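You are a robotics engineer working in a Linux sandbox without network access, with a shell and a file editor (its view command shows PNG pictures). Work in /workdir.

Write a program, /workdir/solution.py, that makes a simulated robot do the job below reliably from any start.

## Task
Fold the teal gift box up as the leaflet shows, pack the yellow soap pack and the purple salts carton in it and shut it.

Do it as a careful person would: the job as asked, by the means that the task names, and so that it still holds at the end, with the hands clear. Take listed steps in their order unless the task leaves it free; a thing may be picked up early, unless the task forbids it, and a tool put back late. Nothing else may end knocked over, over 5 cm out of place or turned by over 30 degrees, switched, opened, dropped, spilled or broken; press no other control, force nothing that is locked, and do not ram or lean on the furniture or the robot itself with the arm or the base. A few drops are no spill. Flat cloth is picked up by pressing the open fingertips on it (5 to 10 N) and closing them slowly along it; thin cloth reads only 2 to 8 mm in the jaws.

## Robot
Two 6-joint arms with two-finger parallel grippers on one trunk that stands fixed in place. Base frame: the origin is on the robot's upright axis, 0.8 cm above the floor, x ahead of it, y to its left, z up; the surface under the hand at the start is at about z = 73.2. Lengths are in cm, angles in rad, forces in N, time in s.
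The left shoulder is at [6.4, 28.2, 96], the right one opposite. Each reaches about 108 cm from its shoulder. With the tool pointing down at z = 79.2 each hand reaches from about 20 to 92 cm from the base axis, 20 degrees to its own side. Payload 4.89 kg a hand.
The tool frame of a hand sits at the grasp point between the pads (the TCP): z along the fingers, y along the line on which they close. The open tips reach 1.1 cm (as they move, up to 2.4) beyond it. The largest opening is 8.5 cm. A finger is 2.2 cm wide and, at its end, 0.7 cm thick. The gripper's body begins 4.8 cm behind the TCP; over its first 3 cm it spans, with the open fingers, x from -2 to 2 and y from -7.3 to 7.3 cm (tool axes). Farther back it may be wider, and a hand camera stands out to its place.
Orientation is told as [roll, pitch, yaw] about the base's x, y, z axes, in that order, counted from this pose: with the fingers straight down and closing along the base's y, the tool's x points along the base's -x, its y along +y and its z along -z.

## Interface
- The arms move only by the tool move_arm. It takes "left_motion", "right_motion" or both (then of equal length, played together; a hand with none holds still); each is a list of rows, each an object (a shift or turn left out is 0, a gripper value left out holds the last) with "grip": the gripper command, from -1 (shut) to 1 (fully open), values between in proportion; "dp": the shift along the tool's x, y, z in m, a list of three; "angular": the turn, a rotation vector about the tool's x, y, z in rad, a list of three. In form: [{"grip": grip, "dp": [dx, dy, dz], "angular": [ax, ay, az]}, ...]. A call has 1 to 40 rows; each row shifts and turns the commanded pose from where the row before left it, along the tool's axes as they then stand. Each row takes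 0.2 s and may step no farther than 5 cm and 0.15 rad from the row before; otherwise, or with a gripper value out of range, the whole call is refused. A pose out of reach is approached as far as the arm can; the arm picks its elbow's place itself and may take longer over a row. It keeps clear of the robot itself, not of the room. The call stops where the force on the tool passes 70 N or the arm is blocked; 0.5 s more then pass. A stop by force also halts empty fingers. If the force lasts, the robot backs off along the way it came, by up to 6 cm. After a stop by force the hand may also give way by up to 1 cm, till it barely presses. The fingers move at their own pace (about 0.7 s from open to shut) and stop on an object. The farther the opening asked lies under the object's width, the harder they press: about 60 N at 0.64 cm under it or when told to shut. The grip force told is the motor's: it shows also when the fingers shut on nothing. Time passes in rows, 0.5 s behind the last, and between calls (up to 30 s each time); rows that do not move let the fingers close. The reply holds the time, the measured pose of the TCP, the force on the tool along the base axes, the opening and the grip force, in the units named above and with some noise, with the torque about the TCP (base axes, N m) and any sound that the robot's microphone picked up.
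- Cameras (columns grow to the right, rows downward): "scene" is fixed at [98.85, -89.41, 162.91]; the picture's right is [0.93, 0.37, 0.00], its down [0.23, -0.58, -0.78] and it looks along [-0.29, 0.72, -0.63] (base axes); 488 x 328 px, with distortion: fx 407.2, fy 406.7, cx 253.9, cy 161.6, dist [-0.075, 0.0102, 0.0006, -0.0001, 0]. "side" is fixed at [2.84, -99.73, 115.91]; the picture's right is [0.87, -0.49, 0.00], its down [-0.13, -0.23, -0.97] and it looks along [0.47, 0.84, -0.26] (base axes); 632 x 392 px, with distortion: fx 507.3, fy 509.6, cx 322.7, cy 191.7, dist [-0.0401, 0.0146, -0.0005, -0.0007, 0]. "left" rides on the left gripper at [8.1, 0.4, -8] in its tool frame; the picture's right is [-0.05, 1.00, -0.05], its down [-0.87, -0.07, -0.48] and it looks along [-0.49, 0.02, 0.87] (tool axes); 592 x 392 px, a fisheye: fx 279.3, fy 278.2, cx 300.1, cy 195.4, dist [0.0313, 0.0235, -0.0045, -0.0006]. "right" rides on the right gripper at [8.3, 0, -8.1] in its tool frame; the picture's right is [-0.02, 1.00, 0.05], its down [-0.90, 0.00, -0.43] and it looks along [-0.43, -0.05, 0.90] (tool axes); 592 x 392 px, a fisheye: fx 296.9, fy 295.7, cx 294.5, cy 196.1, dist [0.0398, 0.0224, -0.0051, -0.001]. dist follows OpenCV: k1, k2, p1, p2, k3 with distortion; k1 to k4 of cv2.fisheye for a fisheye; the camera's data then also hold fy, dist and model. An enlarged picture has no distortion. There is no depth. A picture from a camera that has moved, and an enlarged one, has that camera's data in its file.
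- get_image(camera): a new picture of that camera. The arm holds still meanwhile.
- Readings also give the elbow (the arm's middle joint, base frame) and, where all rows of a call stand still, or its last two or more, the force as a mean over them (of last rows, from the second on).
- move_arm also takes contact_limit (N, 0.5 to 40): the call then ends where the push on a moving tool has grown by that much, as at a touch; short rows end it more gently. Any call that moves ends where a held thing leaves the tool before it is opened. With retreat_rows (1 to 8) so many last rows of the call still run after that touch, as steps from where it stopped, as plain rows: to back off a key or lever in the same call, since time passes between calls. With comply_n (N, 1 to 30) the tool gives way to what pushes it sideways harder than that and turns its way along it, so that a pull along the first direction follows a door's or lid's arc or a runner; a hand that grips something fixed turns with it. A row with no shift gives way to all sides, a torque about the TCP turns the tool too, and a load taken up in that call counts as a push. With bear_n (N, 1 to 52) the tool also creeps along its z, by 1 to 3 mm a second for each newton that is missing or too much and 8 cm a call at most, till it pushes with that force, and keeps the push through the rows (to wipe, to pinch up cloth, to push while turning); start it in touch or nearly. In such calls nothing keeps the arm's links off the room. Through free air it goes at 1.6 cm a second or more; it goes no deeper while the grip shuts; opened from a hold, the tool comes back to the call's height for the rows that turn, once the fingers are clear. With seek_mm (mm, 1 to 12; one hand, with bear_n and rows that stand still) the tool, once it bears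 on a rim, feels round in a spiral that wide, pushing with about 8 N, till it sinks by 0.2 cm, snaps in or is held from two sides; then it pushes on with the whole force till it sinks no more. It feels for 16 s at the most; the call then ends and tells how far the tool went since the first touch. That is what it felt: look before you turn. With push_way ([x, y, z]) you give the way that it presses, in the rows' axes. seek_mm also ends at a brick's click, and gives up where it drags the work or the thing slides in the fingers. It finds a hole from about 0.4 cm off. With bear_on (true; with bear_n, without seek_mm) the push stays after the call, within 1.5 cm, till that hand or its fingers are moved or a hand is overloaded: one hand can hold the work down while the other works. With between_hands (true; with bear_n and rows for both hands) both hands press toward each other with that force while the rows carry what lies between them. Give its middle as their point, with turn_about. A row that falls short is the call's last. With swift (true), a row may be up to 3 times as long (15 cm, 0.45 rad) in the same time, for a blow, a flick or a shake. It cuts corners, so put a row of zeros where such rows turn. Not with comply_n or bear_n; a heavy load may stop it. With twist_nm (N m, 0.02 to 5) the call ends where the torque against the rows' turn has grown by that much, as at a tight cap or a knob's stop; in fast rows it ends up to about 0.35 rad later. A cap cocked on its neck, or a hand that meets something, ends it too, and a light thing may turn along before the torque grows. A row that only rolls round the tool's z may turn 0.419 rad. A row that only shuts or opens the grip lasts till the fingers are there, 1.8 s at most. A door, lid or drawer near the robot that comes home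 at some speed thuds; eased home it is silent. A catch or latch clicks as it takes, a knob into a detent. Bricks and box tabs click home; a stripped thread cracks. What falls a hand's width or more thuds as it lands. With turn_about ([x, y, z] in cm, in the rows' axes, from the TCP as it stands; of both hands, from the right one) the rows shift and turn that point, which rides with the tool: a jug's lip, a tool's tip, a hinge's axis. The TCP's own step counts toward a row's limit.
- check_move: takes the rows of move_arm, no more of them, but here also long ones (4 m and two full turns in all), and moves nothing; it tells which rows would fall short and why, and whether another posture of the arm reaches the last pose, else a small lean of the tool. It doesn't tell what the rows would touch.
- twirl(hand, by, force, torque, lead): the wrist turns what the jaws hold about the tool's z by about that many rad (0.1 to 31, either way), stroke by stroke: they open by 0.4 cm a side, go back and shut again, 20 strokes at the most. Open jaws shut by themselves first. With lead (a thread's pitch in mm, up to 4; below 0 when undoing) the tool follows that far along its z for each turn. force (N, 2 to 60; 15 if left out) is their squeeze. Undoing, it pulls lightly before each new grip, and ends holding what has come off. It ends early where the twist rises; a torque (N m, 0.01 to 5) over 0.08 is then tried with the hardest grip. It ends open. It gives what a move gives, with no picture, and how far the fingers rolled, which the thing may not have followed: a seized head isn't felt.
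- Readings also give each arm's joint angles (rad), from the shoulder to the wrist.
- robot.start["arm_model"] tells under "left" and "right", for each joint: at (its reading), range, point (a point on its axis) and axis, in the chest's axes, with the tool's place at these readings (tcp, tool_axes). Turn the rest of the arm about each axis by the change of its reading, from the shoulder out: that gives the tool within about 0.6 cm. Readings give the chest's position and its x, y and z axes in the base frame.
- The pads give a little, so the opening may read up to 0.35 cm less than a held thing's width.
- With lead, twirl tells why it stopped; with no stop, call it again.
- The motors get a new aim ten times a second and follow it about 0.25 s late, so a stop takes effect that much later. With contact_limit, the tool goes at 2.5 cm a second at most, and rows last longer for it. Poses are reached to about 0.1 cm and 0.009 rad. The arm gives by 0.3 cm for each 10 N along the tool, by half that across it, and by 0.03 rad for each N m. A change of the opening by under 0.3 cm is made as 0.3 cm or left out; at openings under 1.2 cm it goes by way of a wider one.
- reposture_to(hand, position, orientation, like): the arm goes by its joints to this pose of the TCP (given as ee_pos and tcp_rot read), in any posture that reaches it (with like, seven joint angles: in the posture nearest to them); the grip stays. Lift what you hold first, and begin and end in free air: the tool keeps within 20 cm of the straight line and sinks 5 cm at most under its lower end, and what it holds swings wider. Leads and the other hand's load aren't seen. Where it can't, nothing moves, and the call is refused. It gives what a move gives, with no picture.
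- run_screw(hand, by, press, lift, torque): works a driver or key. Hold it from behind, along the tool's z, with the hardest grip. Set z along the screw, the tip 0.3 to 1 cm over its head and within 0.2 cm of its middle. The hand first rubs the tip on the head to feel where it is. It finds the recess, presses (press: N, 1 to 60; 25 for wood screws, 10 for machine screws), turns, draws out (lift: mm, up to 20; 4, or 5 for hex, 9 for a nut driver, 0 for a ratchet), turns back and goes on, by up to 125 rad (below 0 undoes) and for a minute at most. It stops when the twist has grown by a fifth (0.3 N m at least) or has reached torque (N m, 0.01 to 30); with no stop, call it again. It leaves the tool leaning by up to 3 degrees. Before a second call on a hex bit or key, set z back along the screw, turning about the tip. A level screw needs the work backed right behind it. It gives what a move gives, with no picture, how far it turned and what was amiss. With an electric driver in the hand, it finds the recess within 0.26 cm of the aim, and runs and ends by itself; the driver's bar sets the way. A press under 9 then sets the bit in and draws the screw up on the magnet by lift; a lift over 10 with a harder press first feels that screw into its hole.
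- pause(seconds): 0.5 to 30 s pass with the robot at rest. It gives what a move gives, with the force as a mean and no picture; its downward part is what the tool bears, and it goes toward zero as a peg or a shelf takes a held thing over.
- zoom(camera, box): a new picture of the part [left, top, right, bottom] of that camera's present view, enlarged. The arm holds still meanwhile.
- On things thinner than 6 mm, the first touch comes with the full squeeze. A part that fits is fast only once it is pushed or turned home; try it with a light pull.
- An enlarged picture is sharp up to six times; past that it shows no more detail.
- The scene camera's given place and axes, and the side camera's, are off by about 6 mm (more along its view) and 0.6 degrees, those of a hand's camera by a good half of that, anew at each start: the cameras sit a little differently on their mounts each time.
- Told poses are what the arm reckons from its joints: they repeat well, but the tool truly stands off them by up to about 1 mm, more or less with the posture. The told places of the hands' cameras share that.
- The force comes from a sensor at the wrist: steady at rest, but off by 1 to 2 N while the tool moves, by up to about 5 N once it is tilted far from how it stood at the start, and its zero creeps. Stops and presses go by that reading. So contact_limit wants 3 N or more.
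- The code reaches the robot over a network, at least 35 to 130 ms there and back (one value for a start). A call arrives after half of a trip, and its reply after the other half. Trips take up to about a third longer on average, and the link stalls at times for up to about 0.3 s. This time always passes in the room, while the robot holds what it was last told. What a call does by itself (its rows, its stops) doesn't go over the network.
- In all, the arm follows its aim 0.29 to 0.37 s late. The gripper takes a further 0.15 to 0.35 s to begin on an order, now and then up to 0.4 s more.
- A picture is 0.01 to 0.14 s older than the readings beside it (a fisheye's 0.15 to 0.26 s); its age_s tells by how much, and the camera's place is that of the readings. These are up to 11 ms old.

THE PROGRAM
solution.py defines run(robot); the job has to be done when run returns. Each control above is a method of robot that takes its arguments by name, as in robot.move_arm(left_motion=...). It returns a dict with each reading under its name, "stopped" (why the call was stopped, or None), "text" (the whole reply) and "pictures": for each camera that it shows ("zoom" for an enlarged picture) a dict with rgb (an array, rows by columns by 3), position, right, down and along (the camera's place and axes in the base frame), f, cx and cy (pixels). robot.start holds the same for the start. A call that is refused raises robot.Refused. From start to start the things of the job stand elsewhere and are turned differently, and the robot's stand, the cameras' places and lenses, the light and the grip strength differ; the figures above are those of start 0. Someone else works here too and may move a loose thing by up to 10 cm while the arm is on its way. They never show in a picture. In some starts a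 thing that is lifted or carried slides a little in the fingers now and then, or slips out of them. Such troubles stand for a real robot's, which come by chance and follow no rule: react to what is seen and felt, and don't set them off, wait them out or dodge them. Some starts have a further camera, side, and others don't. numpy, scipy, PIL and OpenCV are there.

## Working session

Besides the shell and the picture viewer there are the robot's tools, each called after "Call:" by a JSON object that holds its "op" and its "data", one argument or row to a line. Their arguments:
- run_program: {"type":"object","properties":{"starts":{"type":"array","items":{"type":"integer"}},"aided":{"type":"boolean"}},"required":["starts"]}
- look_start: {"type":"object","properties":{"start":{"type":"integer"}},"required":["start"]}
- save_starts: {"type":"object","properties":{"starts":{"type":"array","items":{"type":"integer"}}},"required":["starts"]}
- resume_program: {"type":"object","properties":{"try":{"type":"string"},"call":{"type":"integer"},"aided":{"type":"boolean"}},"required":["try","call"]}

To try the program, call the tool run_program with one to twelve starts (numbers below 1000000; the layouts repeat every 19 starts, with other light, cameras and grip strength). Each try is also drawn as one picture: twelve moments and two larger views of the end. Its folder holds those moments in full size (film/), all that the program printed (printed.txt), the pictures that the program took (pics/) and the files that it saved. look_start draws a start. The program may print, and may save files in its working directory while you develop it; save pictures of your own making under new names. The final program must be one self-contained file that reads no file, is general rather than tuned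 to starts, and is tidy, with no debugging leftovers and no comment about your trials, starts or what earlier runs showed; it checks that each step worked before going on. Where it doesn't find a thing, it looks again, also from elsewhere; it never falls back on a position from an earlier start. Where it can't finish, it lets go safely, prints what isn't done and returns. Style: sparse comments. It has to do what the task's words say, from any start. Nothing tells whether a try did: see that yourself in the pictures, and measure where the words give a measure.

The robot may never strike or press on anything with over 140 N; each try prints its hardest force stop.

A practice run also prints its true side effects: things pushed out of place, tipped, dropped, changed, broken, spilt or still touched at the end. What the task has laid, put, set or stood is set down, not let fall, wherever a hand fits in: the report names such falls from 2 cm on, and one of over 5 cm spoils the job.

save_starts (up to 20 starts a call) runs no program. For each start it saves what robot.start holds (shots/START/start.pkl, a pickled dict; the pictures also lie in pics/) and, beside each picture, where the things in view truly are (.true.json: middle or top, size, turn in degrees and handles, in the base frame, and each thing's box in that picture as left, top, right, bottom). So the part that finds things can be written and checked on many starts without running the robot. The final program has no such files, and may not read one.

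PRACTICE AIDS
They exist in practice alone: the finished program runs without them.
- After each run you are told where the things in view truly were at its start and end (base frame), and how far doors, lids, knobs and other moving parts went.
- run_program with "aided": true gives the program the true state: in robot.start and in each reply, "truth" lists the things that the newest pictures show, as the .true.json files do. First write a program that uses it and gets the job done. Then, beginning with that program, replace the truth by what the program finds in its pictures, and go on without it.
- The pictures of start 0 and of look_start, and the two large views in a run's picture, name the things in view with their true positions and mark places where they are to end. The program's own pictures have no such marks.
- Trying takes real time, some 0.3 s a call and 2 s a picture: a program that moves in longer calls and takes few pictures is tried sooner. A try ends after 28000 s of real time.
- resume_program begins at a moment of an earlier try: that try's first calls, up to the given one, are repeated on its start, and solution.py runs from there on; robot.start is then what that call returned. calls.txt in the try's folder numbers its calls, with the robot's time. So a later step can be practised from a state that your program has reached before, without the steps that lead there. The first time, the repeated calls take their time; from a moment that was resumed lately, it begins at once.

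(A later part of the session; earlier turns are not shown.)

```bash
cd /workdir && ls && wc -l src/* && cat mk.sh && cat src/a_core.py
```

```text
e1.py
ed.py
flt.sh
le.py
lg.sh
lib0.py
loc.py
loc2.py
lsim.py
m.py
mk.sh
mont.py
old
pics
rs.py
runs
shots
solution.py
src
start0
t.py
t2.py
vis.py
vt.py
zm.py
  187 src/a_core.py
   90 src/b_box.py
   95 src/b_item.py
  154 src/b_see.py
  263 src/c_fold.py
  110 src/d_pack.py
   57 src/e_plan.py
  345 src/f_job.py
  248 src/old_c_fold_handover.py
   13 src/t1.py
    1 src/t2.py
   22 src/t_res.py
   24 src/t_survey.py
   12 src/t_tuck.py
   62 src/th.py
   67 src/x_truth.py
 1750 total
#!/bin/bash
# mk.sh [final | devfile]
cd /workdir/src; P="a_core.py b_box.py b_see.py b_item.py e_plan.py c_fold.py d_pack.py f_job.py"
if [ "$1" = final ]; then cat $P > ../solution.py; else cat $P x_truth.py ${1:+$1.py} > ../solution.py; fi
"""Fold the teal gift box as the leaflet shows, pack the soap and the salts in it and shut it.

Lengths are in cm and angles in degrees. The box frame has its origin on the table under the middle
of the box's floor, u across the box (away from the robot), v toward the lid and z up.
"""
import itertools
import re

import cv2
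import numpy as np
from scipy import ndimage
from scipy.optimize import least_squares, minimize
from scipy.spatial.transform import Rotation

HANDS = ('left', 'right')
OTHER = {'left': 'right', 'right': 'left'}
OUTWARD = {'left': 1, 'right': -1}
DOWN = np.diag([-1.0, 1.0, -1.0])
UP = np.array([0.0, 0.0, 1.0])
MAX_OPENING = 8.5
PAD_HALF = 1.1
STIFFNESS = 19.0
CARD = 0.3


class Failed(Exception):
    pass


def vec(*values):
    return np.array(values, float)


def sin(a):
    return np.sin(np.radians(a))


def cos(a):
    return np.cos(np.radians(a))


def heading(a):
    return vec(cos(a), sin(a), 0)


def bearing(v):
    return np.degrees(np.arctan2(v[1], v[0]))


def wrap(a, period=360):
    return (a + period / 2) % period - period / 2


def turn(axis, a):
    return cv2.Rodrigues(np.radians(a) * np.asarray(axis, float))[0]


def tool(camera, lean=0, toward=None):
    """Fingers down with the camera on the side `camera`, then the wrist leant over toward `toward`."""
    toward = camera if toward is None else toward
    return turn(heading(toward + 90), lean) @ turn(UP, camera - 180) @ DOWN


def tip_reach(opening):
    """How far the fingertips stand beyond the TCP; they swing on links."""
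    return np.sqrt(5.75 ** 2 - (opening / 2 - 0.57) ** 2) - 3.28


TIP = tip_reach(0)
# A hand as balls in its tool frame: x, y, z and radius.
HAND_BALLS = np.array([(0, 0, 0.5, 2), (0, 2, -3, 2.7), (0, -2, -3, 2.7), (0, 4, -7, 3), (0, -4, -7, 3), (-4, 0, -10, 2.5),
                       (8.5, 0, -10, 3), (0, 0, -13, 4.5), (0, 0, -20, 4.5), (0, 0, -30, 7)])


class Arms:
    """Turns paths of absolute poses into rows, and keeps track of the commanded poses."""

    def __init__(self, robot):
        self.robot = robot
        self.reply = robot.start
        self.aim = {h: self.pose(h) for h in HANDS}
        self.trouble, self.clicked = '', False

    def note(self, reply):
        self.reply = reply
        self.clicked |= 'click' in reply['text']

    def pose(self, hand):
        rot = Rotation.from_euler('xyz', self.reply[hand + '_tcp_rot']).as_matrix()
        return np.array(self.reply[hand + '_ee_pos'], float), rot @ DOWN

    def force(self, hand):
        return np.array(self.reply.get(hand + '_mean force', self.reply[hand + '_force']), float)

    def opening(self, hand):
        return self.reply[hand + '_grip_width']

    def wait(self, seconds):
        self.note(self.robot.pause(seconds=seconds))

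    @staticmethod
    def split(hand, rot):
        """A rotation as the tool's lean and its yaw, the yaw counted within the wrist's range."""
        axis = np.cross(-UP, rot[:, 2])
        size = np.linalg.norm(axis)
        lean = axis / max(size, 1e-9) * np.degrees(np.arctan2(size, -rot[2, 2]))
        middle = -26 if hand == 'left' else 26
        return lean, middle + wrap(bearing(turn(lean, 1).T @ -rot[:, 0]) - middle)

    def blend(self, hand, r0, r1, parts):
        (lean0, yaw0), (lean1, yaw1) = self.split(hand, r0), self.split(hand, r1)
        return [turn(lean0 + (lean1 - lean0) * f, 1) @ turn(UP, yaw0 + (yaw1 - yaw0) * f) @ DOWN for f in parts]

    def halfway(self, hand, r0, r1):
        return self.blend(hand, r0, r1, [0.5])[0]

    def sample(self, hand, path, step, swing):
        poses = []
        p0, r0 = self.aim[hand]
        for p1, r1, *own_step in path:
            angle = np.degrees(Rotation.from_matrix(r0.T @ r1).magnitude())
            n = int(np.ceil(max(1, np.linalg.norm(p1 - p0) / (own_step or [step])[0], angle / swing) - 0.01))
            while True:
                parts = np.linspace(0, 1, n + 1)
                rots = self.blend(hand, r0, r1, parts)
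                if min(np.trace(a.T @ b) for a, b in zip(rots, rots[1:])) >= 1 + 2 * cos(swing + 0.05):
                    break
                n += 1
            poses += [(p0 + (p1 - p0) * f, r) for f, r in zip(parts[1:], rots[1:])]
            p0, r0 = p1, r1
        return poses

    def gap(self, tracks):
        """The least distance between the hands while they follow these tracks."""
        count, balls = max(map(len, tracks.values())), []
        for hand in HANDS:
            track = tracks.get(hand, [self.aim[hand]])
            balls.append(np.array([p + HAND_BALLS[:, :3] @ rot.T for p, rot in track + track[-1:] * (count - len(track))]))
        radii = HAND_BALLS[:, 3]
        return (np.linalg.norm(balls[0][:, :, None] - balls[1][:, None], axis=-1) - radii - radii[:, None]).min()

    def play(self, paths, openings=None, step=4.0, swift=False, loaded=False, **options):
        """Runs one path a hand, with one opening or one a row. Returns False where the robot stopped short.

        Card that slides through the jaws is taken for a lost load, so without a load such a stop is passed over.
        """
        tracks = {h: self.sample(h, path, step, 17 if swift else 8.4) for h, path in paths.items()}
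        count = max(map(len, tracks.values()))
        tracks = {h: track + track[-1:] * (count - len(track)) for h, track in tracks.items()}
        openings = {h: np.atleast_1d(opening) for h, opening in (openings or {}).items() if opening is not None}
        motions = {}
        for hand, track in tracks.items():
            rows = [{'dp': np.round(r0.T @ (p1 - p0) / 100, 7).tolist(),
                     'angular': np.round(Rotation.from_matrix(r0.T @ r1).as_rotvec(), 7).tolist()}
                    for (p0, r0), (p1, r1) in zip([self.aim[hand]] + track, track[:40])]
            for row, opening in zip(rows, openings.get(hand, ())):
                row['grip'] = float(np.clip(2 * opening / MAX_OPENING - 1, -1, 1))
            motions[hand + '_motion'] = rows
        self.note(self.robot.move_arm(**motions, **options, **({'swift': True} if swift else {})))
        self.trouble = self.reply['stopped'] or ('out of reach' if 'out of reach' in self.reply['text'] else '')
        if self.trouble:
            rest = {hand: [aim] for hand, aim in self.aim.items()}
            self.aim = {hand: self.pose(hand) for hand in HANDS}
            slip = re.search(r'row (\d+).*left the tool', self.trouble)
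            if loaded or not slip:
                return False
            done = int(slip.group(1)) - 1
        else:
            rest, done = {}, min(count, 40)
            self.aim.update({hand: track[done - 1] for hand, track in tracks.items()})
        rest.update({hand: track[done:] for hand, track in tracks.items()})
        openings = {hand: opening[min(done, len(opening) - 1):] for hand, opening in openings.items()}
        return done == count or self.play(rest, openings, max(step, 3), swift, loaded, **options)

    def move(self, hand, path, opening=None, **options):
        return self.play({hand: path}, {hand: opening}, **options)

    def shifted(self, hand, by):
        return self.aim[hand][0] + by, self.aim[hand][1]

    def shift(self, hand, by, **options):
        return self.move(hand, [self.shifted(hand, by)], **options)

    def set_opening(self, hand, opening):
        return self.move(hand, [self.aim[hand]], opening)
```

```bash
cd /workdir && cat src/c_fold.py
```

```text
class Folder:
    """The strokes that fold the card, in the box frame. One hand holds the card down, the other folds."""

    def __init__(self, arms, box):
        self.arms, self.box = arms, box
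        self.back, self.front = HANDS[::box.mirror]

    def at(self, point, rot, part=vec(0, 0, TIP), step=None):
        """The TCP's pose that puts `part` of the tool on `point` of the box frame."""
        pose = self.box.to_base(point - rot @ part), self.box.axes @ rot * vec(1, self.box.mirror, 1)
        return pose if step is None else pose + (step,)

    def push(self, hand):
        return -self.arms.force(hand) @ self.box.axes

    def above(self, pose, height):
        p, rot = pose[:2]
        return p + UP * max(0.0, self.box.origin[2] + height + TIP - p[2]), rot

    def raised(self, hand, height):
        return self.above(self.arms.aim[hand], height)

    def stroke(self, hand, path, opening=None, step=1.0, **options):
        if not self.arms.move(hand, path, opening, step=step, **options):
            raise Failed('the %s hand was stopped (%s)' % (hand, self.arms.trouble))

    def ways(self, hand, goal, height):
        """Tracks up to a clear height and across to above the goal: straight, and bowed out to the hand's own side."""
        start, end = self.raised(hand, height), self.above(goal, height)
        rot = self.arms.halfway(hand, start[1], end[1])
        for bow in (0, 8, 16, 24):
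            middle = (start[0] + end[0]) / 2 + vec(0, bow * OUTWARD[hand], 0)
            yield self.arms.sample(hand, [start, start, (middle, rot), end], 5, 17)

    def travel(self, goals, openings=None, height=8.0):
        """Takes the hands to above their goals by the quickest ways that keep them apart."""
        plans = []
        for tracks in itertools.product(*(self.ways(hand, goal, height) for hand, goal in goals.items())):
            plan = dict(zip(goals, tracks))
            plans.append(plan)
            if len(goals) == 2:
                plans += [{**plan, hand: [self.arms.aim[hand]] * len(plan[OTHER[hand]]) + plan[hand]} for hand in HANDS]
        plan = min(plans, key=lambda plan: max(map(len, plan.values())) - 15 * min(self.arms.gap(plan), 5))
        if self.arms.gap(plan) < min(0, self.arms.gap({hand: [self.arms.aim[hand]] for hand in HANDS}) - 0.5):
            raise Failed('the hands are in each other\'s way')
        if not self.arms.play(plan, openings or dict.fromkeys(goals, 0), step=5, swift=True):
            raise Failed('a hand was stopped on its way (%s)' % self.arms.trouble)

    def rest_pose(self, hand):
        return self.at(vec(-4, -24 if hand == self.front else 36, 16), tool(180))

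    def viewing_pose(self, hand, height=18):
        return self.at(vec(6, -1 if hand == self.front else 24, height), tool(180, 15, 0), np.zeros(3))

    def hold_pose(self, hand, u, v, z=CARD, lean=30):
        return self.at(vec(u, v, z), tool(bearing(self.box.axes[1] * OUTWARD[hand]), lean), HEEL)

    def hold(self, hand, pose, newtons=30):
        """Presses the shut fingertips down at `pose`."""
        p, rot = pose
        idle = self.push(hand)[2]
        self.stroke(hand, [(p + UP * 0.8, rot, 3), (p - UP * (0.1 + newtons / 22), rot, 0.5)])
        missing = newtons - (idle - self.push(hand)[2])
        if abs(missing) > 0.3 * newtons:
            self.stroke(hand, [self.arms.shifted(hand, -UP * np.clip(missing / 22, -0.8, 0.8))], step=0.4)

    def edge_pose(self, hinge, out, length):
        return self.at(hinge + heading(out) * (length + 0.7), tool(out), LEADING)

    def lift_edge(self, hand, hinge, out, length, newtons):
        """Presses on the cut edge of a flat panel and swings it up, so that a finger gets under it."""
        def pose(reach, z, step=None):
            return self.at(hinge + way * reach + UP * (table + z), tool(out), LEADING, step)

        way, idle, table, depth = heading(out), self.push(hand), 0.0, 0.45
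        self.stroke(hand, [pose(length + 0.8, 0.8, 2.5), pose(length + 0.8, -0.3, 0.3)])
        table = np.clip((idle - self.push(hand))[2] / STIFFNESS - 0.3, -0.3, 0.2)
        self.stroke(hand, [pose(length + 0.8, -0.05), pose(length - depth, -0.05, 0.25)])
        depth += np.clip((newtons - (idle - self.push(hand)) @ way) / 20, -0.3, 0.45)
        path = [pose(length - depth, -0.05, 0.15)]
        for a in np.linspace(0, 48, 13):
            r = length - depth - 0.002 * a
            path.append(pose(r * cos(a), r * sin(a) - 0.03))
        self.stroke(hand, path)
        if (idle - self.push(hand)) @ way < 2:
            raise Failed('the finger slid off the edge')

    def bend_pose(self, hinge, out, length, a):
        """The finger's narrow side against the outside of a panel that stands at the angle a."""
        way = heading(out)
        along, outside = way * cos(a) + UP * sin(a), way * sin(a) - UP * cos(a)
        lean = np.interp(a, [15, 55, 165, 187], [0, 22, 22, 0])
        lap = 1.15
        rim = hinge + UP * CARD / 2 + along * length + outside * CARD / 2
        if a + lean >= 90:
            return self.at(rim - along * lap, tool(out, lean), LEADING)
        rim = rim - way * np.interp(a, [40, 65], [0.2, 0])
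        return self.at(rim, tool(out, lean), LEADING - vec(0, 0, min(lap, rim[2] - 0.05)))

    def bend(self, hand, hinge, out, length, now, to, dwell=7):
        """Folds a panel that rests at the angle `now` over to `to` and lets it spring back."""
        way = heading(out)
        start = max(14, now - 15)
        first = self.bend_pose(hinge, out, length, start)
        clear = first[0] + self.box.axes @ way * 0.9
        above = vec(*clear[:2], max(clear[2], self.arms.aim[hand][0][2]))
        angles = np.linspace(start, to, int((to - start) / 9) + 2)
        arc = [self.bend_pose(hinge, out, length, a) for a in angles]
        self.stroke(hand, [(above, first[1], 2), (clear, first[1], 1.5)] + arc)
        self.arms.wait(dwell)
        self.stroke(hand, [self.bend_pose(hinge, out, length, a) for a in np.linspace(to, 0.45 * to, 6)], step=2)

    def side_grip(self, camera):
        a = self.box.angles['side', -1]
        return self.at(vec(-HALF_U - 3.5 * cos(a), 2.5, 2.2), tool(camera))

    def drag(self, hand, camera, route):
        """Slides the blank along `route` by its standing side."""
        self.stroke(hand, [self.side_grip(camera)], step=1.5)
        self.arms.set_opening(hand, 0)
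        path = []
        for middle, yaw in route:
            self.box.place(middle, yaw)
            path.append(self.side_grip(camera))
        self.stroke(hand, path, step=2.5, loaded=True)
        self.arms.set_opening(hand, 3)

    def ear_pose(self, su, sv, a, z=1.2, gap=0.0):
        along = vec(-su * sin(a), sv * cos(a), 0)
        outside = vec(su * cos(a), sv * sin(a), 0)
        point = vec(su * HALF_U, sv * EAR_V, z) + along * 4.2 + outside * (CARD / 2 + gap)
        return self.at(point, tool(bearing(outside), 8), LEADING)

    def ear_start(self, su, sv):
        return self.at(vec(su * (HALF_U + 5), sv * (EAR_V - 0.7), 1.2), tool(90 - 90 * su, 8), LEADING)

    def bend_ear(self, hand, su, sv, to):
        arc = [self.ear_pose(su, sv, a) for a in np.linspace(0, to, int(to / 8.3) + 2)]
        self.stroke(hand, [self.ear_start(su, sv) + (2.5,), self.ear_pose(su, sv, 0, gap=3)] + arc, step=1.5)
        self.arms.wait(5)
        self.stroke(hand, [self.ear_pose(su, sv, a) for a in np.linspace(to, 72, 8)], step=2)

    @staticmethod
    def inner_wall_point(wall, roll, reach):
        """On the outside of the inner wall, `reach` from its crease, with the front wall at `wall`."""
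        def way(a):
            return vec(0, -cos(a), sin(a))
        strip = roll / 3
        return (vec(0, -HALF_V, CARD / 2) + way(wall) * WALL + way(wall + strip) * TOP_STRIP
                + way(wall + roll) * reach + way(wall + roll - 90) * CARD / 2)

    def raise_front(self, hand):
        """From under its lip, stands the front wall up and creases the inner wall over."""
        def face(wall, roll, reach, lean=25):
            return self.at(self.inner_wall_point(wall, roll, reach), tool(270, lean), LEADING)

        path = [self.at(self.inner_wall_point(wall, roll, INNER), tool(270, lean), LEADING - UP * lap)
                for wall, roll, lean, lap in ((0, 16, 0, 1.35), (5, 25, 8, 1.8), (13, 36, 20, 2.3), (26, 40, 28, 2.7))]
        p, rot = path[0]
        clear = p - self.box.axes[:, 1] * 0.9
        path = [(vec(*clear[:2], self.arms.aim[hand][0][2]), rot, 2), (clear, rot, 1.5)] + path
        path += [face(*at) for at in ((40, 38, 2.3), (56, 35, 2.3), (72, 33, 2.5), (88, 30, 3), (90, 32, 3.7), (89, 52, 3.6),
                                      (88, 72, 3.5, 14), (87, 92, 3.3, 5))]
        self.stroke(hand, path)
        self.arms.wait(3)
        self.stroke(hand, [self.at(vec(0, v, z), tool(270, 10), LEADING) for v, z in ((-5, 9), (-8, 10.5), (-13, 11))], step=2)

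    def jaw_pose(self, v, z, lean, opening):
        """Jaws across the front wall, placed by the outer pad's lowest corner and leant clear of the other hand."""
        outer = vec(PAD_HALF, -opening / 2, tip_reach(opening))
        return self.at(vec(-4.4, v, z), turn((1, 0, 0), lean) @ tool(180, 24), outer)

    def roll_in(self, hand):
        """Takes the front wall between the jaws and folds the inner wall down over the ears.

        The inner pad only ever slides toward the crease. That keeps the tabs high, so that they clear the floor.
        """
        path = [self.jaw_pose(v, z, 40, 5.5) for v, z in ((-21, 3.2), (-15.5, 3.8), (-12, 3.8), (FACE, 3.5))]
        self.travel({hand: path[0]}, {hand: 5.5})
        self.stroke(hand, path, step=1.4)
        stages = np.array([(3.5, 40, 5.5), (3.6, 26, 4.55), (3.6, 10, 3.6), (3.3, 0, 2.6), (3.3, 0, 1.4)])
        stages = np.vstack([np.linspace(a, b, 4)[1:] for a, b in zip(stages, stages[1:])])
        path = [self.jaw_pose(FACE, *stage) for stage in stages]
        self.stroke(hand, [self.arms.aim[hand]] + path + path[-1:], stages[:, 2], step=2)

    def seat_tabs(self, pinch):
        """One hand pinches the front wall together, the other presses on its top till the tabs click into the floor."""
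        self.stroke(self.front, [self.jaw_pose(FACE - 0.1, 3.3, 0, 0.9)] * 3, pinch)
        self.stroke(self.front, [self.jaw_pose(FACE - 0.1, 2.1, 0, 0.9)], step=0.2)
        p, rot = self.at(vec(5, -HALF_V + 0.45, WALL + 0.6), tool(90, 14, 0))
        self.travel({self.back: (p, rot)}, height=9)
        idle = self.push(self.back)[2]
        self.stroke(self.back, [(p + UP * 0.5, rot), (p - UP * 1.3, rot, 0.3)])
        for _ in range(6):
            if self.arms.clicked or idle - self.push(self.back)[2] > 54 or not self.arms.shift(self.back, -UP * 0.45, step=0.25):
                break
        self.arms.set_opening(self.front, 3)
        self.stroke(self.back, [self.raised(self.back, 9), self.rest_pose(self.back) + (4,)], step=2)
        self.arms.set_opening(self.front, 7.5)
        self.stroke(self.front, [self.raised(self.front, 9)], step=2)

    @staticmethod
    def lid_point(wall, lid, reach, outside=CARD / 2):
        def way(a):
            return vec(0, cos(a), sin(a))
        return vec(0, HALF_V, CARD / 2) + way(wall) * WALL + way(wall + lid) * reach + way(wall + lid - 90) * outside

    def wing_pose(self, wall):
        """Jaws on the near wing, with the lid and the back wall raised as one."""
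        swing, hinge = turn((1, 0, 0), wall), vec(0, HALF_V, CARD / 2)
        point = vec(-LID_HALF + 2.2 * sin(7), WALL + 8, 2.2)
        return self.at(hinge + swing @ point, swing @ turn((0, 1, 0), 7) @ tool(90, 28))

    def lift_lid(self, hand):
        """Lifts the lid by a wing till the back crease keeps it off the table."""
        grasp = self.wing_pose(0)
        self.travel({hand: grasp}, {hand: 3.5})
        self.stroke(hand, [grasp], step=2)
        self.arms.set_opening(hand, 0)
        self.stroke(hand, [self.wing_pose(wall) for wall in (3, 10, 18, 26, 34, 42, 50, 58, 62)], step=2.5)
        self.arms.wait(4)
        self.stroke(hand, [self.wing_pose(wall) for wall in (54, 46, 38, 30)], step=2.5)
        self.arms.set_opening(hand, 3.0)
        self.stroke(hand, [self.arms.shifted(hand, -self.arms.aim[hand][1][:, 2] * 6)], step=2)

    def lid_pose(self, wall, lid, lean, reach, lap=0.0):
        return self.at(self.lid_point(wall, lid, reach + lap), tool(90, lean), LEADING - UP * lap)

    def swing_lid(self, hand):
        """Gets under the lid, stands the back wall up, then slides down near the lid's crease and bends that."""
        far = LID - 2.5
        first = self.lid_pose(12, 0, 35, far, 2.5)
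        clear = (first[0] + self.box.axes[:, 1] * 6, first[1])
        self.travel({hand: clear}, height=19)
        path = [clear + (2.5,), first] + [self.lid_pose(wall, lid, 35, far, 2.5) for wall, lid in ((20, 0), (32, 3), (45, 8))]
        path += [self.lid_pose(wall, lid, 35, far) for wall, lid in ((55, 12), (66, 13), (77, 14), (86, 13))]
        self.stroke(hand, path + [self.lid_pose(87, 8, 30, PRESS_AT)], step=1.8)
        self.stroke(hand, [self.lid_pose(90, lid, 32 - lid / 3, PRESS_AT) for lid in (12, 22, 32, 42, 50)])

    def guide_pose(self, lid, flap, reach):
        a = 90 + lid + flap
        point = self.lid_point(90, lid, LID, 0) + vec(0, cos(a), sin(a)) * reach + vec(0, sin(a), -cos(a)) * CARD / 2
        return self.at(point, tool(270, 15), LEADING)

    def tuck(self, dwell):
        """One finger lowers the lid while the other steers the flap in behind the inner wall."""
        def front(v, z, lean):
            return self.at(vec(0, v, z), tool(270, lean), LEADING)

        def back(lid):
            return self.lid_pose(90, lid, max(0, 0.45 * (84 - lid)), PRESS_AT)
        self.stroke(self.front, [front(-6, 7.5, 35), front(-12, 9, 25), front(-12, 13, 15)], step=2)
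        self.stroke(self.back, [back(58), back(66)])
        self.arms.play({self.back: [back(lid) for lid in np.linspace(66, 71, 11)],
                        self.front: [self.guide_pose(*at) for at in np.linspace((65, 30, 3.6), (62, 114, 3.0), 11)]})
        self.arms.play({self.back: [back(lid) for lid in np.linspace(71, 84, 10)],
                        self.front: [self.guide_pose(*at) for at in np.linspace((62, 114, 3.0), (75, 110, 2.9), 8)]})
        self.stroke(self.front, [front(-7.5, 6.4, 15) + (0.4,), front(-12, 8, 20)], step=2)
        self.stroke(self.back, [back(100)], step=0.15)
        self.arms.wait(dwell)
        self.arms.shift(self.back, UP * 1.5, step=0.15)
```

```bash
cd /workdir && cat src/f_job.py
```

```text
ATTEMPTS = 5
FRONT_STATES = ((0, 0, 0), (5, 10, 15), (50, 20, 35), (50, 60, 60), (70, 80, 70))
LID_STATES = ((0, 0, 50), (25, 0, 50), (50, 5, 50), (55, 30, 60), (55, 55, 60), (75, 60, 60), (80, 80, 90))


class Job:
    def __init__(self, robot):
        self.arms = Arms(robot)
        self.eyes = Eyes(self.arms)
        self.box = Box((0, 0, 73.5), 0)
        self.hands = Folder(self.arms, self.box)
        self.packer = self.table = None
        self.packs, self.views, self.loose = {}, [], []

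    def persist(self, what, act, check):
        """Repeats a step till its check passes."""
        for attempt in range(ATTEMPTS):
            try:
                act(attempt)
            except Failed as trouble:
                print('%s: %s' % (what, trouble))
                self.let_go()
            if check():
                return
        raise Failed('could not ' + what)

    def let_go(self):
        """Sets down a pack that is still held, opens the jaws and raises both hands."""
        arms = self.arms
        for hand in HANDS:
            if arms.opening(hand) > 4 and arms.reply[hand + '_grip_force'] > 5:
                arms.shift(hand, UP * (self.box.origin[2] + TIP - arms.aim[hand][0][2]), step=0.5, contact_limit=4)
            if arms.opening(hand) > 0.15:
                arms.set_opening(hand, arms.opening(hand) + 1.2)
        for hand in HANDS:
            p, rot = self.hands.raised(hand, 12)
            if not arms.move(hand, [(p, rot)], step=1.5):
                arms.move(hand, [(p, tool(bearing(rot[:, 0])))], step=1.5)

    def look_from(self, x, y, apart, height, rot):
        poses = {hand: (vec(x, y + apart * side, self.box.origin[2] + height), rot(side)) for hand, side in OUTWARD.items()}
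        self.hands.travel(poses, dict.fromkeys(HANDS, MAX_OPENING), height=14)
        return self.eyes.take(*HANDS)

    def look_widely(self, x=52, apart=32):
        return self.look_from(x, 0, apart, 25, lambda side: tool(180, 10, 0))

    def find_blank(self, views):
        for x in (None, 46, 62):
            views = views if x is None else self.look_widely(x, 22) + self.eyes.take('scene')
            search_box(self.box, views)
            if fit_box(self.box, views) > 0.35:
                return
        raise Failed('the gift box was not found')

    def survey(self):
        """Finds the blank, the table and the packs, and learns how the hand cameras sit."""
        box, mounts = self.box, [self.eyes.mounts[hand] for hand in HANDS]
        views = self.eyes.first
        for _ in range(ATTEMPTS):
            self.find_blank(views)
            x, y = np.clip(box.middle[0] - 6, 44, 62), box.middle[1]
            views = views + self.look_widely(x) + self.look_from(x + 4, y, 16, 20, lambda side: tool(180 - 85 * side))
            self.feel_table()
            views += self.look_from(x, y, 18, 22, lambda side: tool(180 + 30 * side, 10, 30 * side))
            close = views[:2] + views[3:]
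            if fit_box(box, close, mounts=mounts) > 0.85 and fit_box(box, close[-2:]) > 0.85:
                break
            views = views[-2:] + self.eyes.take('scene')
        else:
            raise Failed('the pictures of the blank do not agree')
        box.yaw = wrap(box.yaw - 90) + 90
        box.mirror = 1 if box.yaw < 90 else -1
        self.hands = Folder(self.arms, box)
        self.packer = Packer(self.hands, self.eyes)
        self.packs = find_packs(views, box.origin[2] + PACK_HEIGHT)
        for name in SIZES.keys() - self.packs.keys():
            self.seek_pack(name)
        self.table = Table(bare_table(box, self.packs.values(), views))

    def feel_table(self):
        hand = 'left' if self.box.origin[1] > self.box.middle[1] else 'right'
        p, rot = self.box.origin + UP * (TIP + 2.5), self.arms.aim[hand][1]
        self.hands.travel({hand: (p, rot)})
        self.hands.stroke(hand, [(p, rot)], step=2)
        if self.arms.shift(hand, -UP * 5, step=0.4, contact_limit=5):
            raise Failed('the table was not felt')
        self.arms.wait(0.5)
        self.arms.aim[hand] = self.arms.pose(hand)
        self.box.origin[2] = self.arms.aim[hand][0][2] - TIP - CARD + 0.04

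    def seek_pack(self, name):
        for x, apart in ((52, 32), (62, 42), (44, 44), (62, 18)):
            found = find_packs(self.look_widely(x, apart) + self.eyes.take('scene'), self.box.origin[2] + PACK_HEIGHT)
            if name in found:
                self.packs[name] = found[name]
                return
        raise Failed('the %s was not found' % name)

    def measure(self, views):
        box = self.box
        ears = [crease for crease in self.loose if crease[0] == 'ear']
        walls = [crease for crease in self.loose if crease not in ears]
        fit_box(box, views)
        for crease in walls:
            search_folds(box, views, [crease], range(0, 111, 10))
        fit_box(box, views, walls)
        for ear in ears:
            if box.angles['side', ear[1]] > 60:
                search_ear(box, views, ear)
        return fit_box(box, views, walls)

    def inspect(self):
        """Looks at the box from above and brings its place and its creases up to date."""
        for attempt in range(3):
            if abs(wrap(self.box.yaw, 180)) < 20:
                self.hands.travel({hand: self.hands.viewing_pose(hand, 18 + 3 * attempt) for hand in HANDS}, height=12)
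                self.views = self.eyes.take(*HANDS)
            else:
                x, y = self.box.origin[:2]
                self.views = self.look_from(min(x, 68), y, 15, 22, lambda side: tool(180, 10, 0))
            if self.measure(self.views) > 0.6:
                return
            search_box(self.box, self.look_widely(apart=20))
        raise Failed('the box does not look as it should')

    def approach(self, goals, openings=None):
        """Brings the hands over their places and makes sure that the box is still there."""
        self.hands.travel(goals, openings)
        view, = self.eyes.take(next(iter(goals)))
        card = np.vstack([0.7 * face + 0.3 * face.mean(0) for face in self.box.faces(view.eye)])
        outside = lookup(view.outside, view.project(card))
        if (outside > 8).sum() > 0.1 * (outside != 0).sum():
            raise Failed('the box is not where it was')

    @staticmethod
    def hand_for(pack):
        return 'left' if pack.top[1] > 0 else 'right'

    def make_room(self, route):
        """Sets the packs aside where they lie in the way of the blank or the fingers."""
        swept = self.table.swept(route)
        for name, other in ((SOAP, SALTS), (SALTS, SOAP)):
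            def clear():
                return lookup(swept, cells(along_outline(self.packs[name].outline()))).min() > 1

            def act(attempt):
                pack = self.packs[name]
                self.stand_by(OTHER[self.hand_for(pack)], pack.top)
                self.packer.set_aside(self.hand_for(pack), pack, self.table.waiting_place(pack, self.packs[other], swept))

            def check():
                self.seek_pack(name)
                return clear()

            if not clear():
                self.persist('set the %s aside' % name, act, check)

    def stand_by(self, hand, work):
        """Keeps an idle hand well to its own side of the work."""
        p, rot = self.arms.aim[hand]
        if (p[1] - work[1]) * OUTWARD[hand] < 27:
            self.hands.travel({hand: (vec(50, work[1] + 30 * OUTWARD[hand], self.box.origin[2] + 20), tool(180))}, height=12)

    def fold_panel(self, crease, worker, hold_at, wanted, slack, to, dwell=7, offset=0.0):
        """Lifts a flat panel by its edge and bends it over so far that it springs back to the wanted angle."""
        hands, angles, (_, hinge, out, outline) = self.hands, self.box.angles, PANELS[crease]
        length = np.max((outline - hinge[:2]) @ heading(out)[:2])
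        self.loose.append(crease)

        def act(attempt):
            nonlocal to
            now, holder = angles[crease], OTHER[worker]
            if now > 0.6 * wanted:
                to = min(to + 1.6 * (wanted - now), 186)
            held = hands.hold_pose(holder, *hold_at)
            self.approach({worker: hands.edge_pose(hinge, out, length), holder: held})
            hands.hold(holder, held)
            if now < 14:
                hands.lift_edge(worker, hinge, out, length, 14 + attempt)
            hands.bend(worker, hinge + vec(0, offset, 0), out, length, now, to, dwell)
            angles[crease] = wanted

        def check():
            self.inspect()
            return angles[crease] > wanted - slack

        self.persist('fold a %s up' % (crease if crease == 'flap' else crease[0]), act, check)

    def fold_side(self, su, worker, hold_u):
        self.loose += [('ear', su, 1), ('ear', su, -1)]
        self.fold_panel(('side', su), worker, (hold_u, 0), 93, 6, 167)

    def bring_round(self, hand, goal, yaw):
        """Turns the blank across the robot, so that each hand has one end of it."""
        box = self.box

        def act(attempt):
            camera = 90 if (box.axes[0, 1] < 0) else 270
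            route = self.table.route(box, goal, box.yaw + wrap(yaw - box.yaw))
            self.stand_by(OTHER[hand], min([box.origin, goal], key=lambda p: p[1] * OUTWARD[hand]))
            self.approach({hand: self.hands.side_grip(camera)}, {hand: 4})
            self.hands.drag(hand, camera, route)

        def there():
            return np.linalg.norm((box.middle - goal)[:2]) < 1.5 and abs(wrap(box.yaw - yaw)) < 6

        def check():
            self.inspect()
            return there()

        if not there():
            self.persist('turn the blank', act, check)

    def fold_sides(self):
        yaw = 90 - 90 * self.box.mirror
        goal = self.table.work_place(yaw)
        self.make_room(self.table.route(self.box, goal, yaw))
        worker = 'right' if self.box.yaw > yaw else 'left'
        self.fold_side(-1, worker, 4)
        self.bring_round(worker, goal, yaw)
        self.fold_side(1, self.hands.back, -2.6)

    def fold_ears(self):
        hands, angles = self.hands, self.box.angles
        to = {('ear', su, sv): 150 for sv in (1, -1) for su in (-1, 1)}

        def act(attempt):
            for sv in (1, -1):
                worker, holder = (hands.back, hands.front)[::sv]
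                ears = [ear for ear in to if ear[2] == sv and angles[ear] < 84]
                for ear in ears:
                    if ear == ears[0]:
                        held = hands.hold_pose(holder, 0, -sv * 3)
                        self.approach({worker: hands.ear_start(*ear[1:]), holder: held})
                        hands.hold(holder, held)
                    else:
                        hands.travel({worker: hands.ear_start(*ear[1:])})
                    if angles[ear] > 55:
                        to[ear] = min(to[ear] + 1.5 * (89 - angles[ear]), 168)
                    hands.bend_ear(worker, *ear[1:], to[ear])
                    angles[ear] = 88

        def check():
            self.inspect()
            return min(angles[ear] for ear in to) >= 82

        self.persist('fold the ears in', act, check)

    def fold_front(self):
        hands, angles = self.hands, self.box.angles
        hinge, length = vec(0, -LID_START, 0), TOP_STRIP + INNER
        self.loose = [crease for crease in self.loose if crease[0] != 'ear' or crease[2] > 0]
        self.arms.clicked = False

        def act(attempt):
            held = hands.hold_pose(hands.back, 0, 3.5)
            self.approach({hands.front: hands.edge_pose(hinge, 270, length), hands.back: held})
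            hands.hold(hands.back, held)
            if angles['front'] < 25:
                hands.lift_edge(hands.front, hinge, 270, length, 14 + attempt)
                hands.raise_front(hands.front)
            hands.roll_in(hands.front)
            hands.seat_tabs(0.6 - 0.25 * (attempt % 2))

        def check():
            angles.update(front=90, strip=90, inner=90)
            self.inspect()
            search_folds(self.box, self.views, ['front', 'strip', 'inner'], FRONT_STATES)
            return angles['front'] > 80 and self.arms.clicked

        self.persist('lock the front wall', act, check)

    def fold_lid_edges(self):
        back = self.hands.back
        self.fold_panel(('wing', 1), back, (-4, LID_START + 8), 95, 6, 168, offset=2.5)
        self.fold_panel(('wing', -1), back, (2.6, LID_START + 8), 95, 6, 168, offset=2.5)
        self.fold_panel('flap', back, (0, LID_START + 3), 50, 12, 97, dwell=0.5)

    def packed(self, name):
        """Looks into the box for the pack, and over the table if it isn't there."""
        self.inspect()
        pack = find_packs(self.views, self.box.origin[2] + CARD + PACK_HEIGHT).get(name)
        if pack and np.abs(self.box.to_box(pack.outline())[:, :2]).max() < HALF_V:
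            self.packs[name] = pack
            return True
        self.seek_pack(name)
        return False

    def pack(self):
        def free_hand(name):
            hand = self.hand_for(self.packs[name])
            self.hands.travel({OTHER[hand]: self.hands.rest_pose(OTHER[hand])})
            return hand

        def at_front():
            return self.packed(SOAP) and self.box.to_box(self.packs[SOAP].outline())[:, 1].max() < 1.1

        self.persist('pack the soap', lambda _: self.packer.pack_first(free_hand(SOAP), self.packs[SOAP]), lambda: self.packed(SOAP))
        self.persist('make room for the salts', lambda _: self.packer.push_forward(self.packs[SOAP]), at_front)
        self.persist('pack the salts', lambda _: self.packer.pack_second(free_hand(SALTS), self.packs[SALTS], self.packs[SOAP]),
                     lambda: self.packed(SALTS))

    def shut(self):
        hands, angles = self.hands, self.box.angles

        def act(attempt):
            held = hands.hold_pose(hands.front, 0, -HALF_V + 0.15, z=WALL + CARD, lean=35)
            if attempt:
                hands.travel({hand: hands.rest_pose(hand) for hand in HANDS}, height=23)
            self.approach({hands.back: hands.rest_pose(hands.back), hands.front: held})
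            hands.hold(hands.front, held, 12)
            if angles['back'] < 15:
                hands.lift_lid(hands.back)
            hands.swing_lid(hands.back)
            hands.tuck(10 + 5 * attempt)

        def check():
            poses = {hand: hands.at(vec(-11, -14 if hand == hands.front else 14, 22), tool(180, 25)) for hand in HANDS}
            hands.travel(poses, height=22)
            self.arms.wait(6)
            views = self.eyes.take(*HANDS)
            angles.update(back=90, lid=90, flap=90)
            search_folds(self.box, views, ['back', 'lid', 'flap'], LID_STATES)
            fit_box(self.box, views, ['back', 'lid'])
            return angles['back'] > 78 and angles['back'] + angles['lid'] > 175

        self.persist('shut the lid', act, check)


def run(robot):
    job = Job(robot)
    steps = [('find the things', job.survey), ('fold the sides up', job.fold_sides), ('fold the ears in', job.fold_ears),
             ('lock the front wall', job.fold_front), ('fold the wings and the flap', job.fold_lid_edges),
             ('pack the soap and the salts', job.pack), ('shut the lid', job.shut)]
    for done, (_, step) in enumerate(steps):
        try:
            step()
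        except (Failed, robot.Refused) as trouble:
            job.let_go()
            print('Stopped: %s. Not done: %s.' % (trouble, '; '.join(name for name, _ in steps[done:])))
            return
    print('The box is folded, packed and shut.')
```

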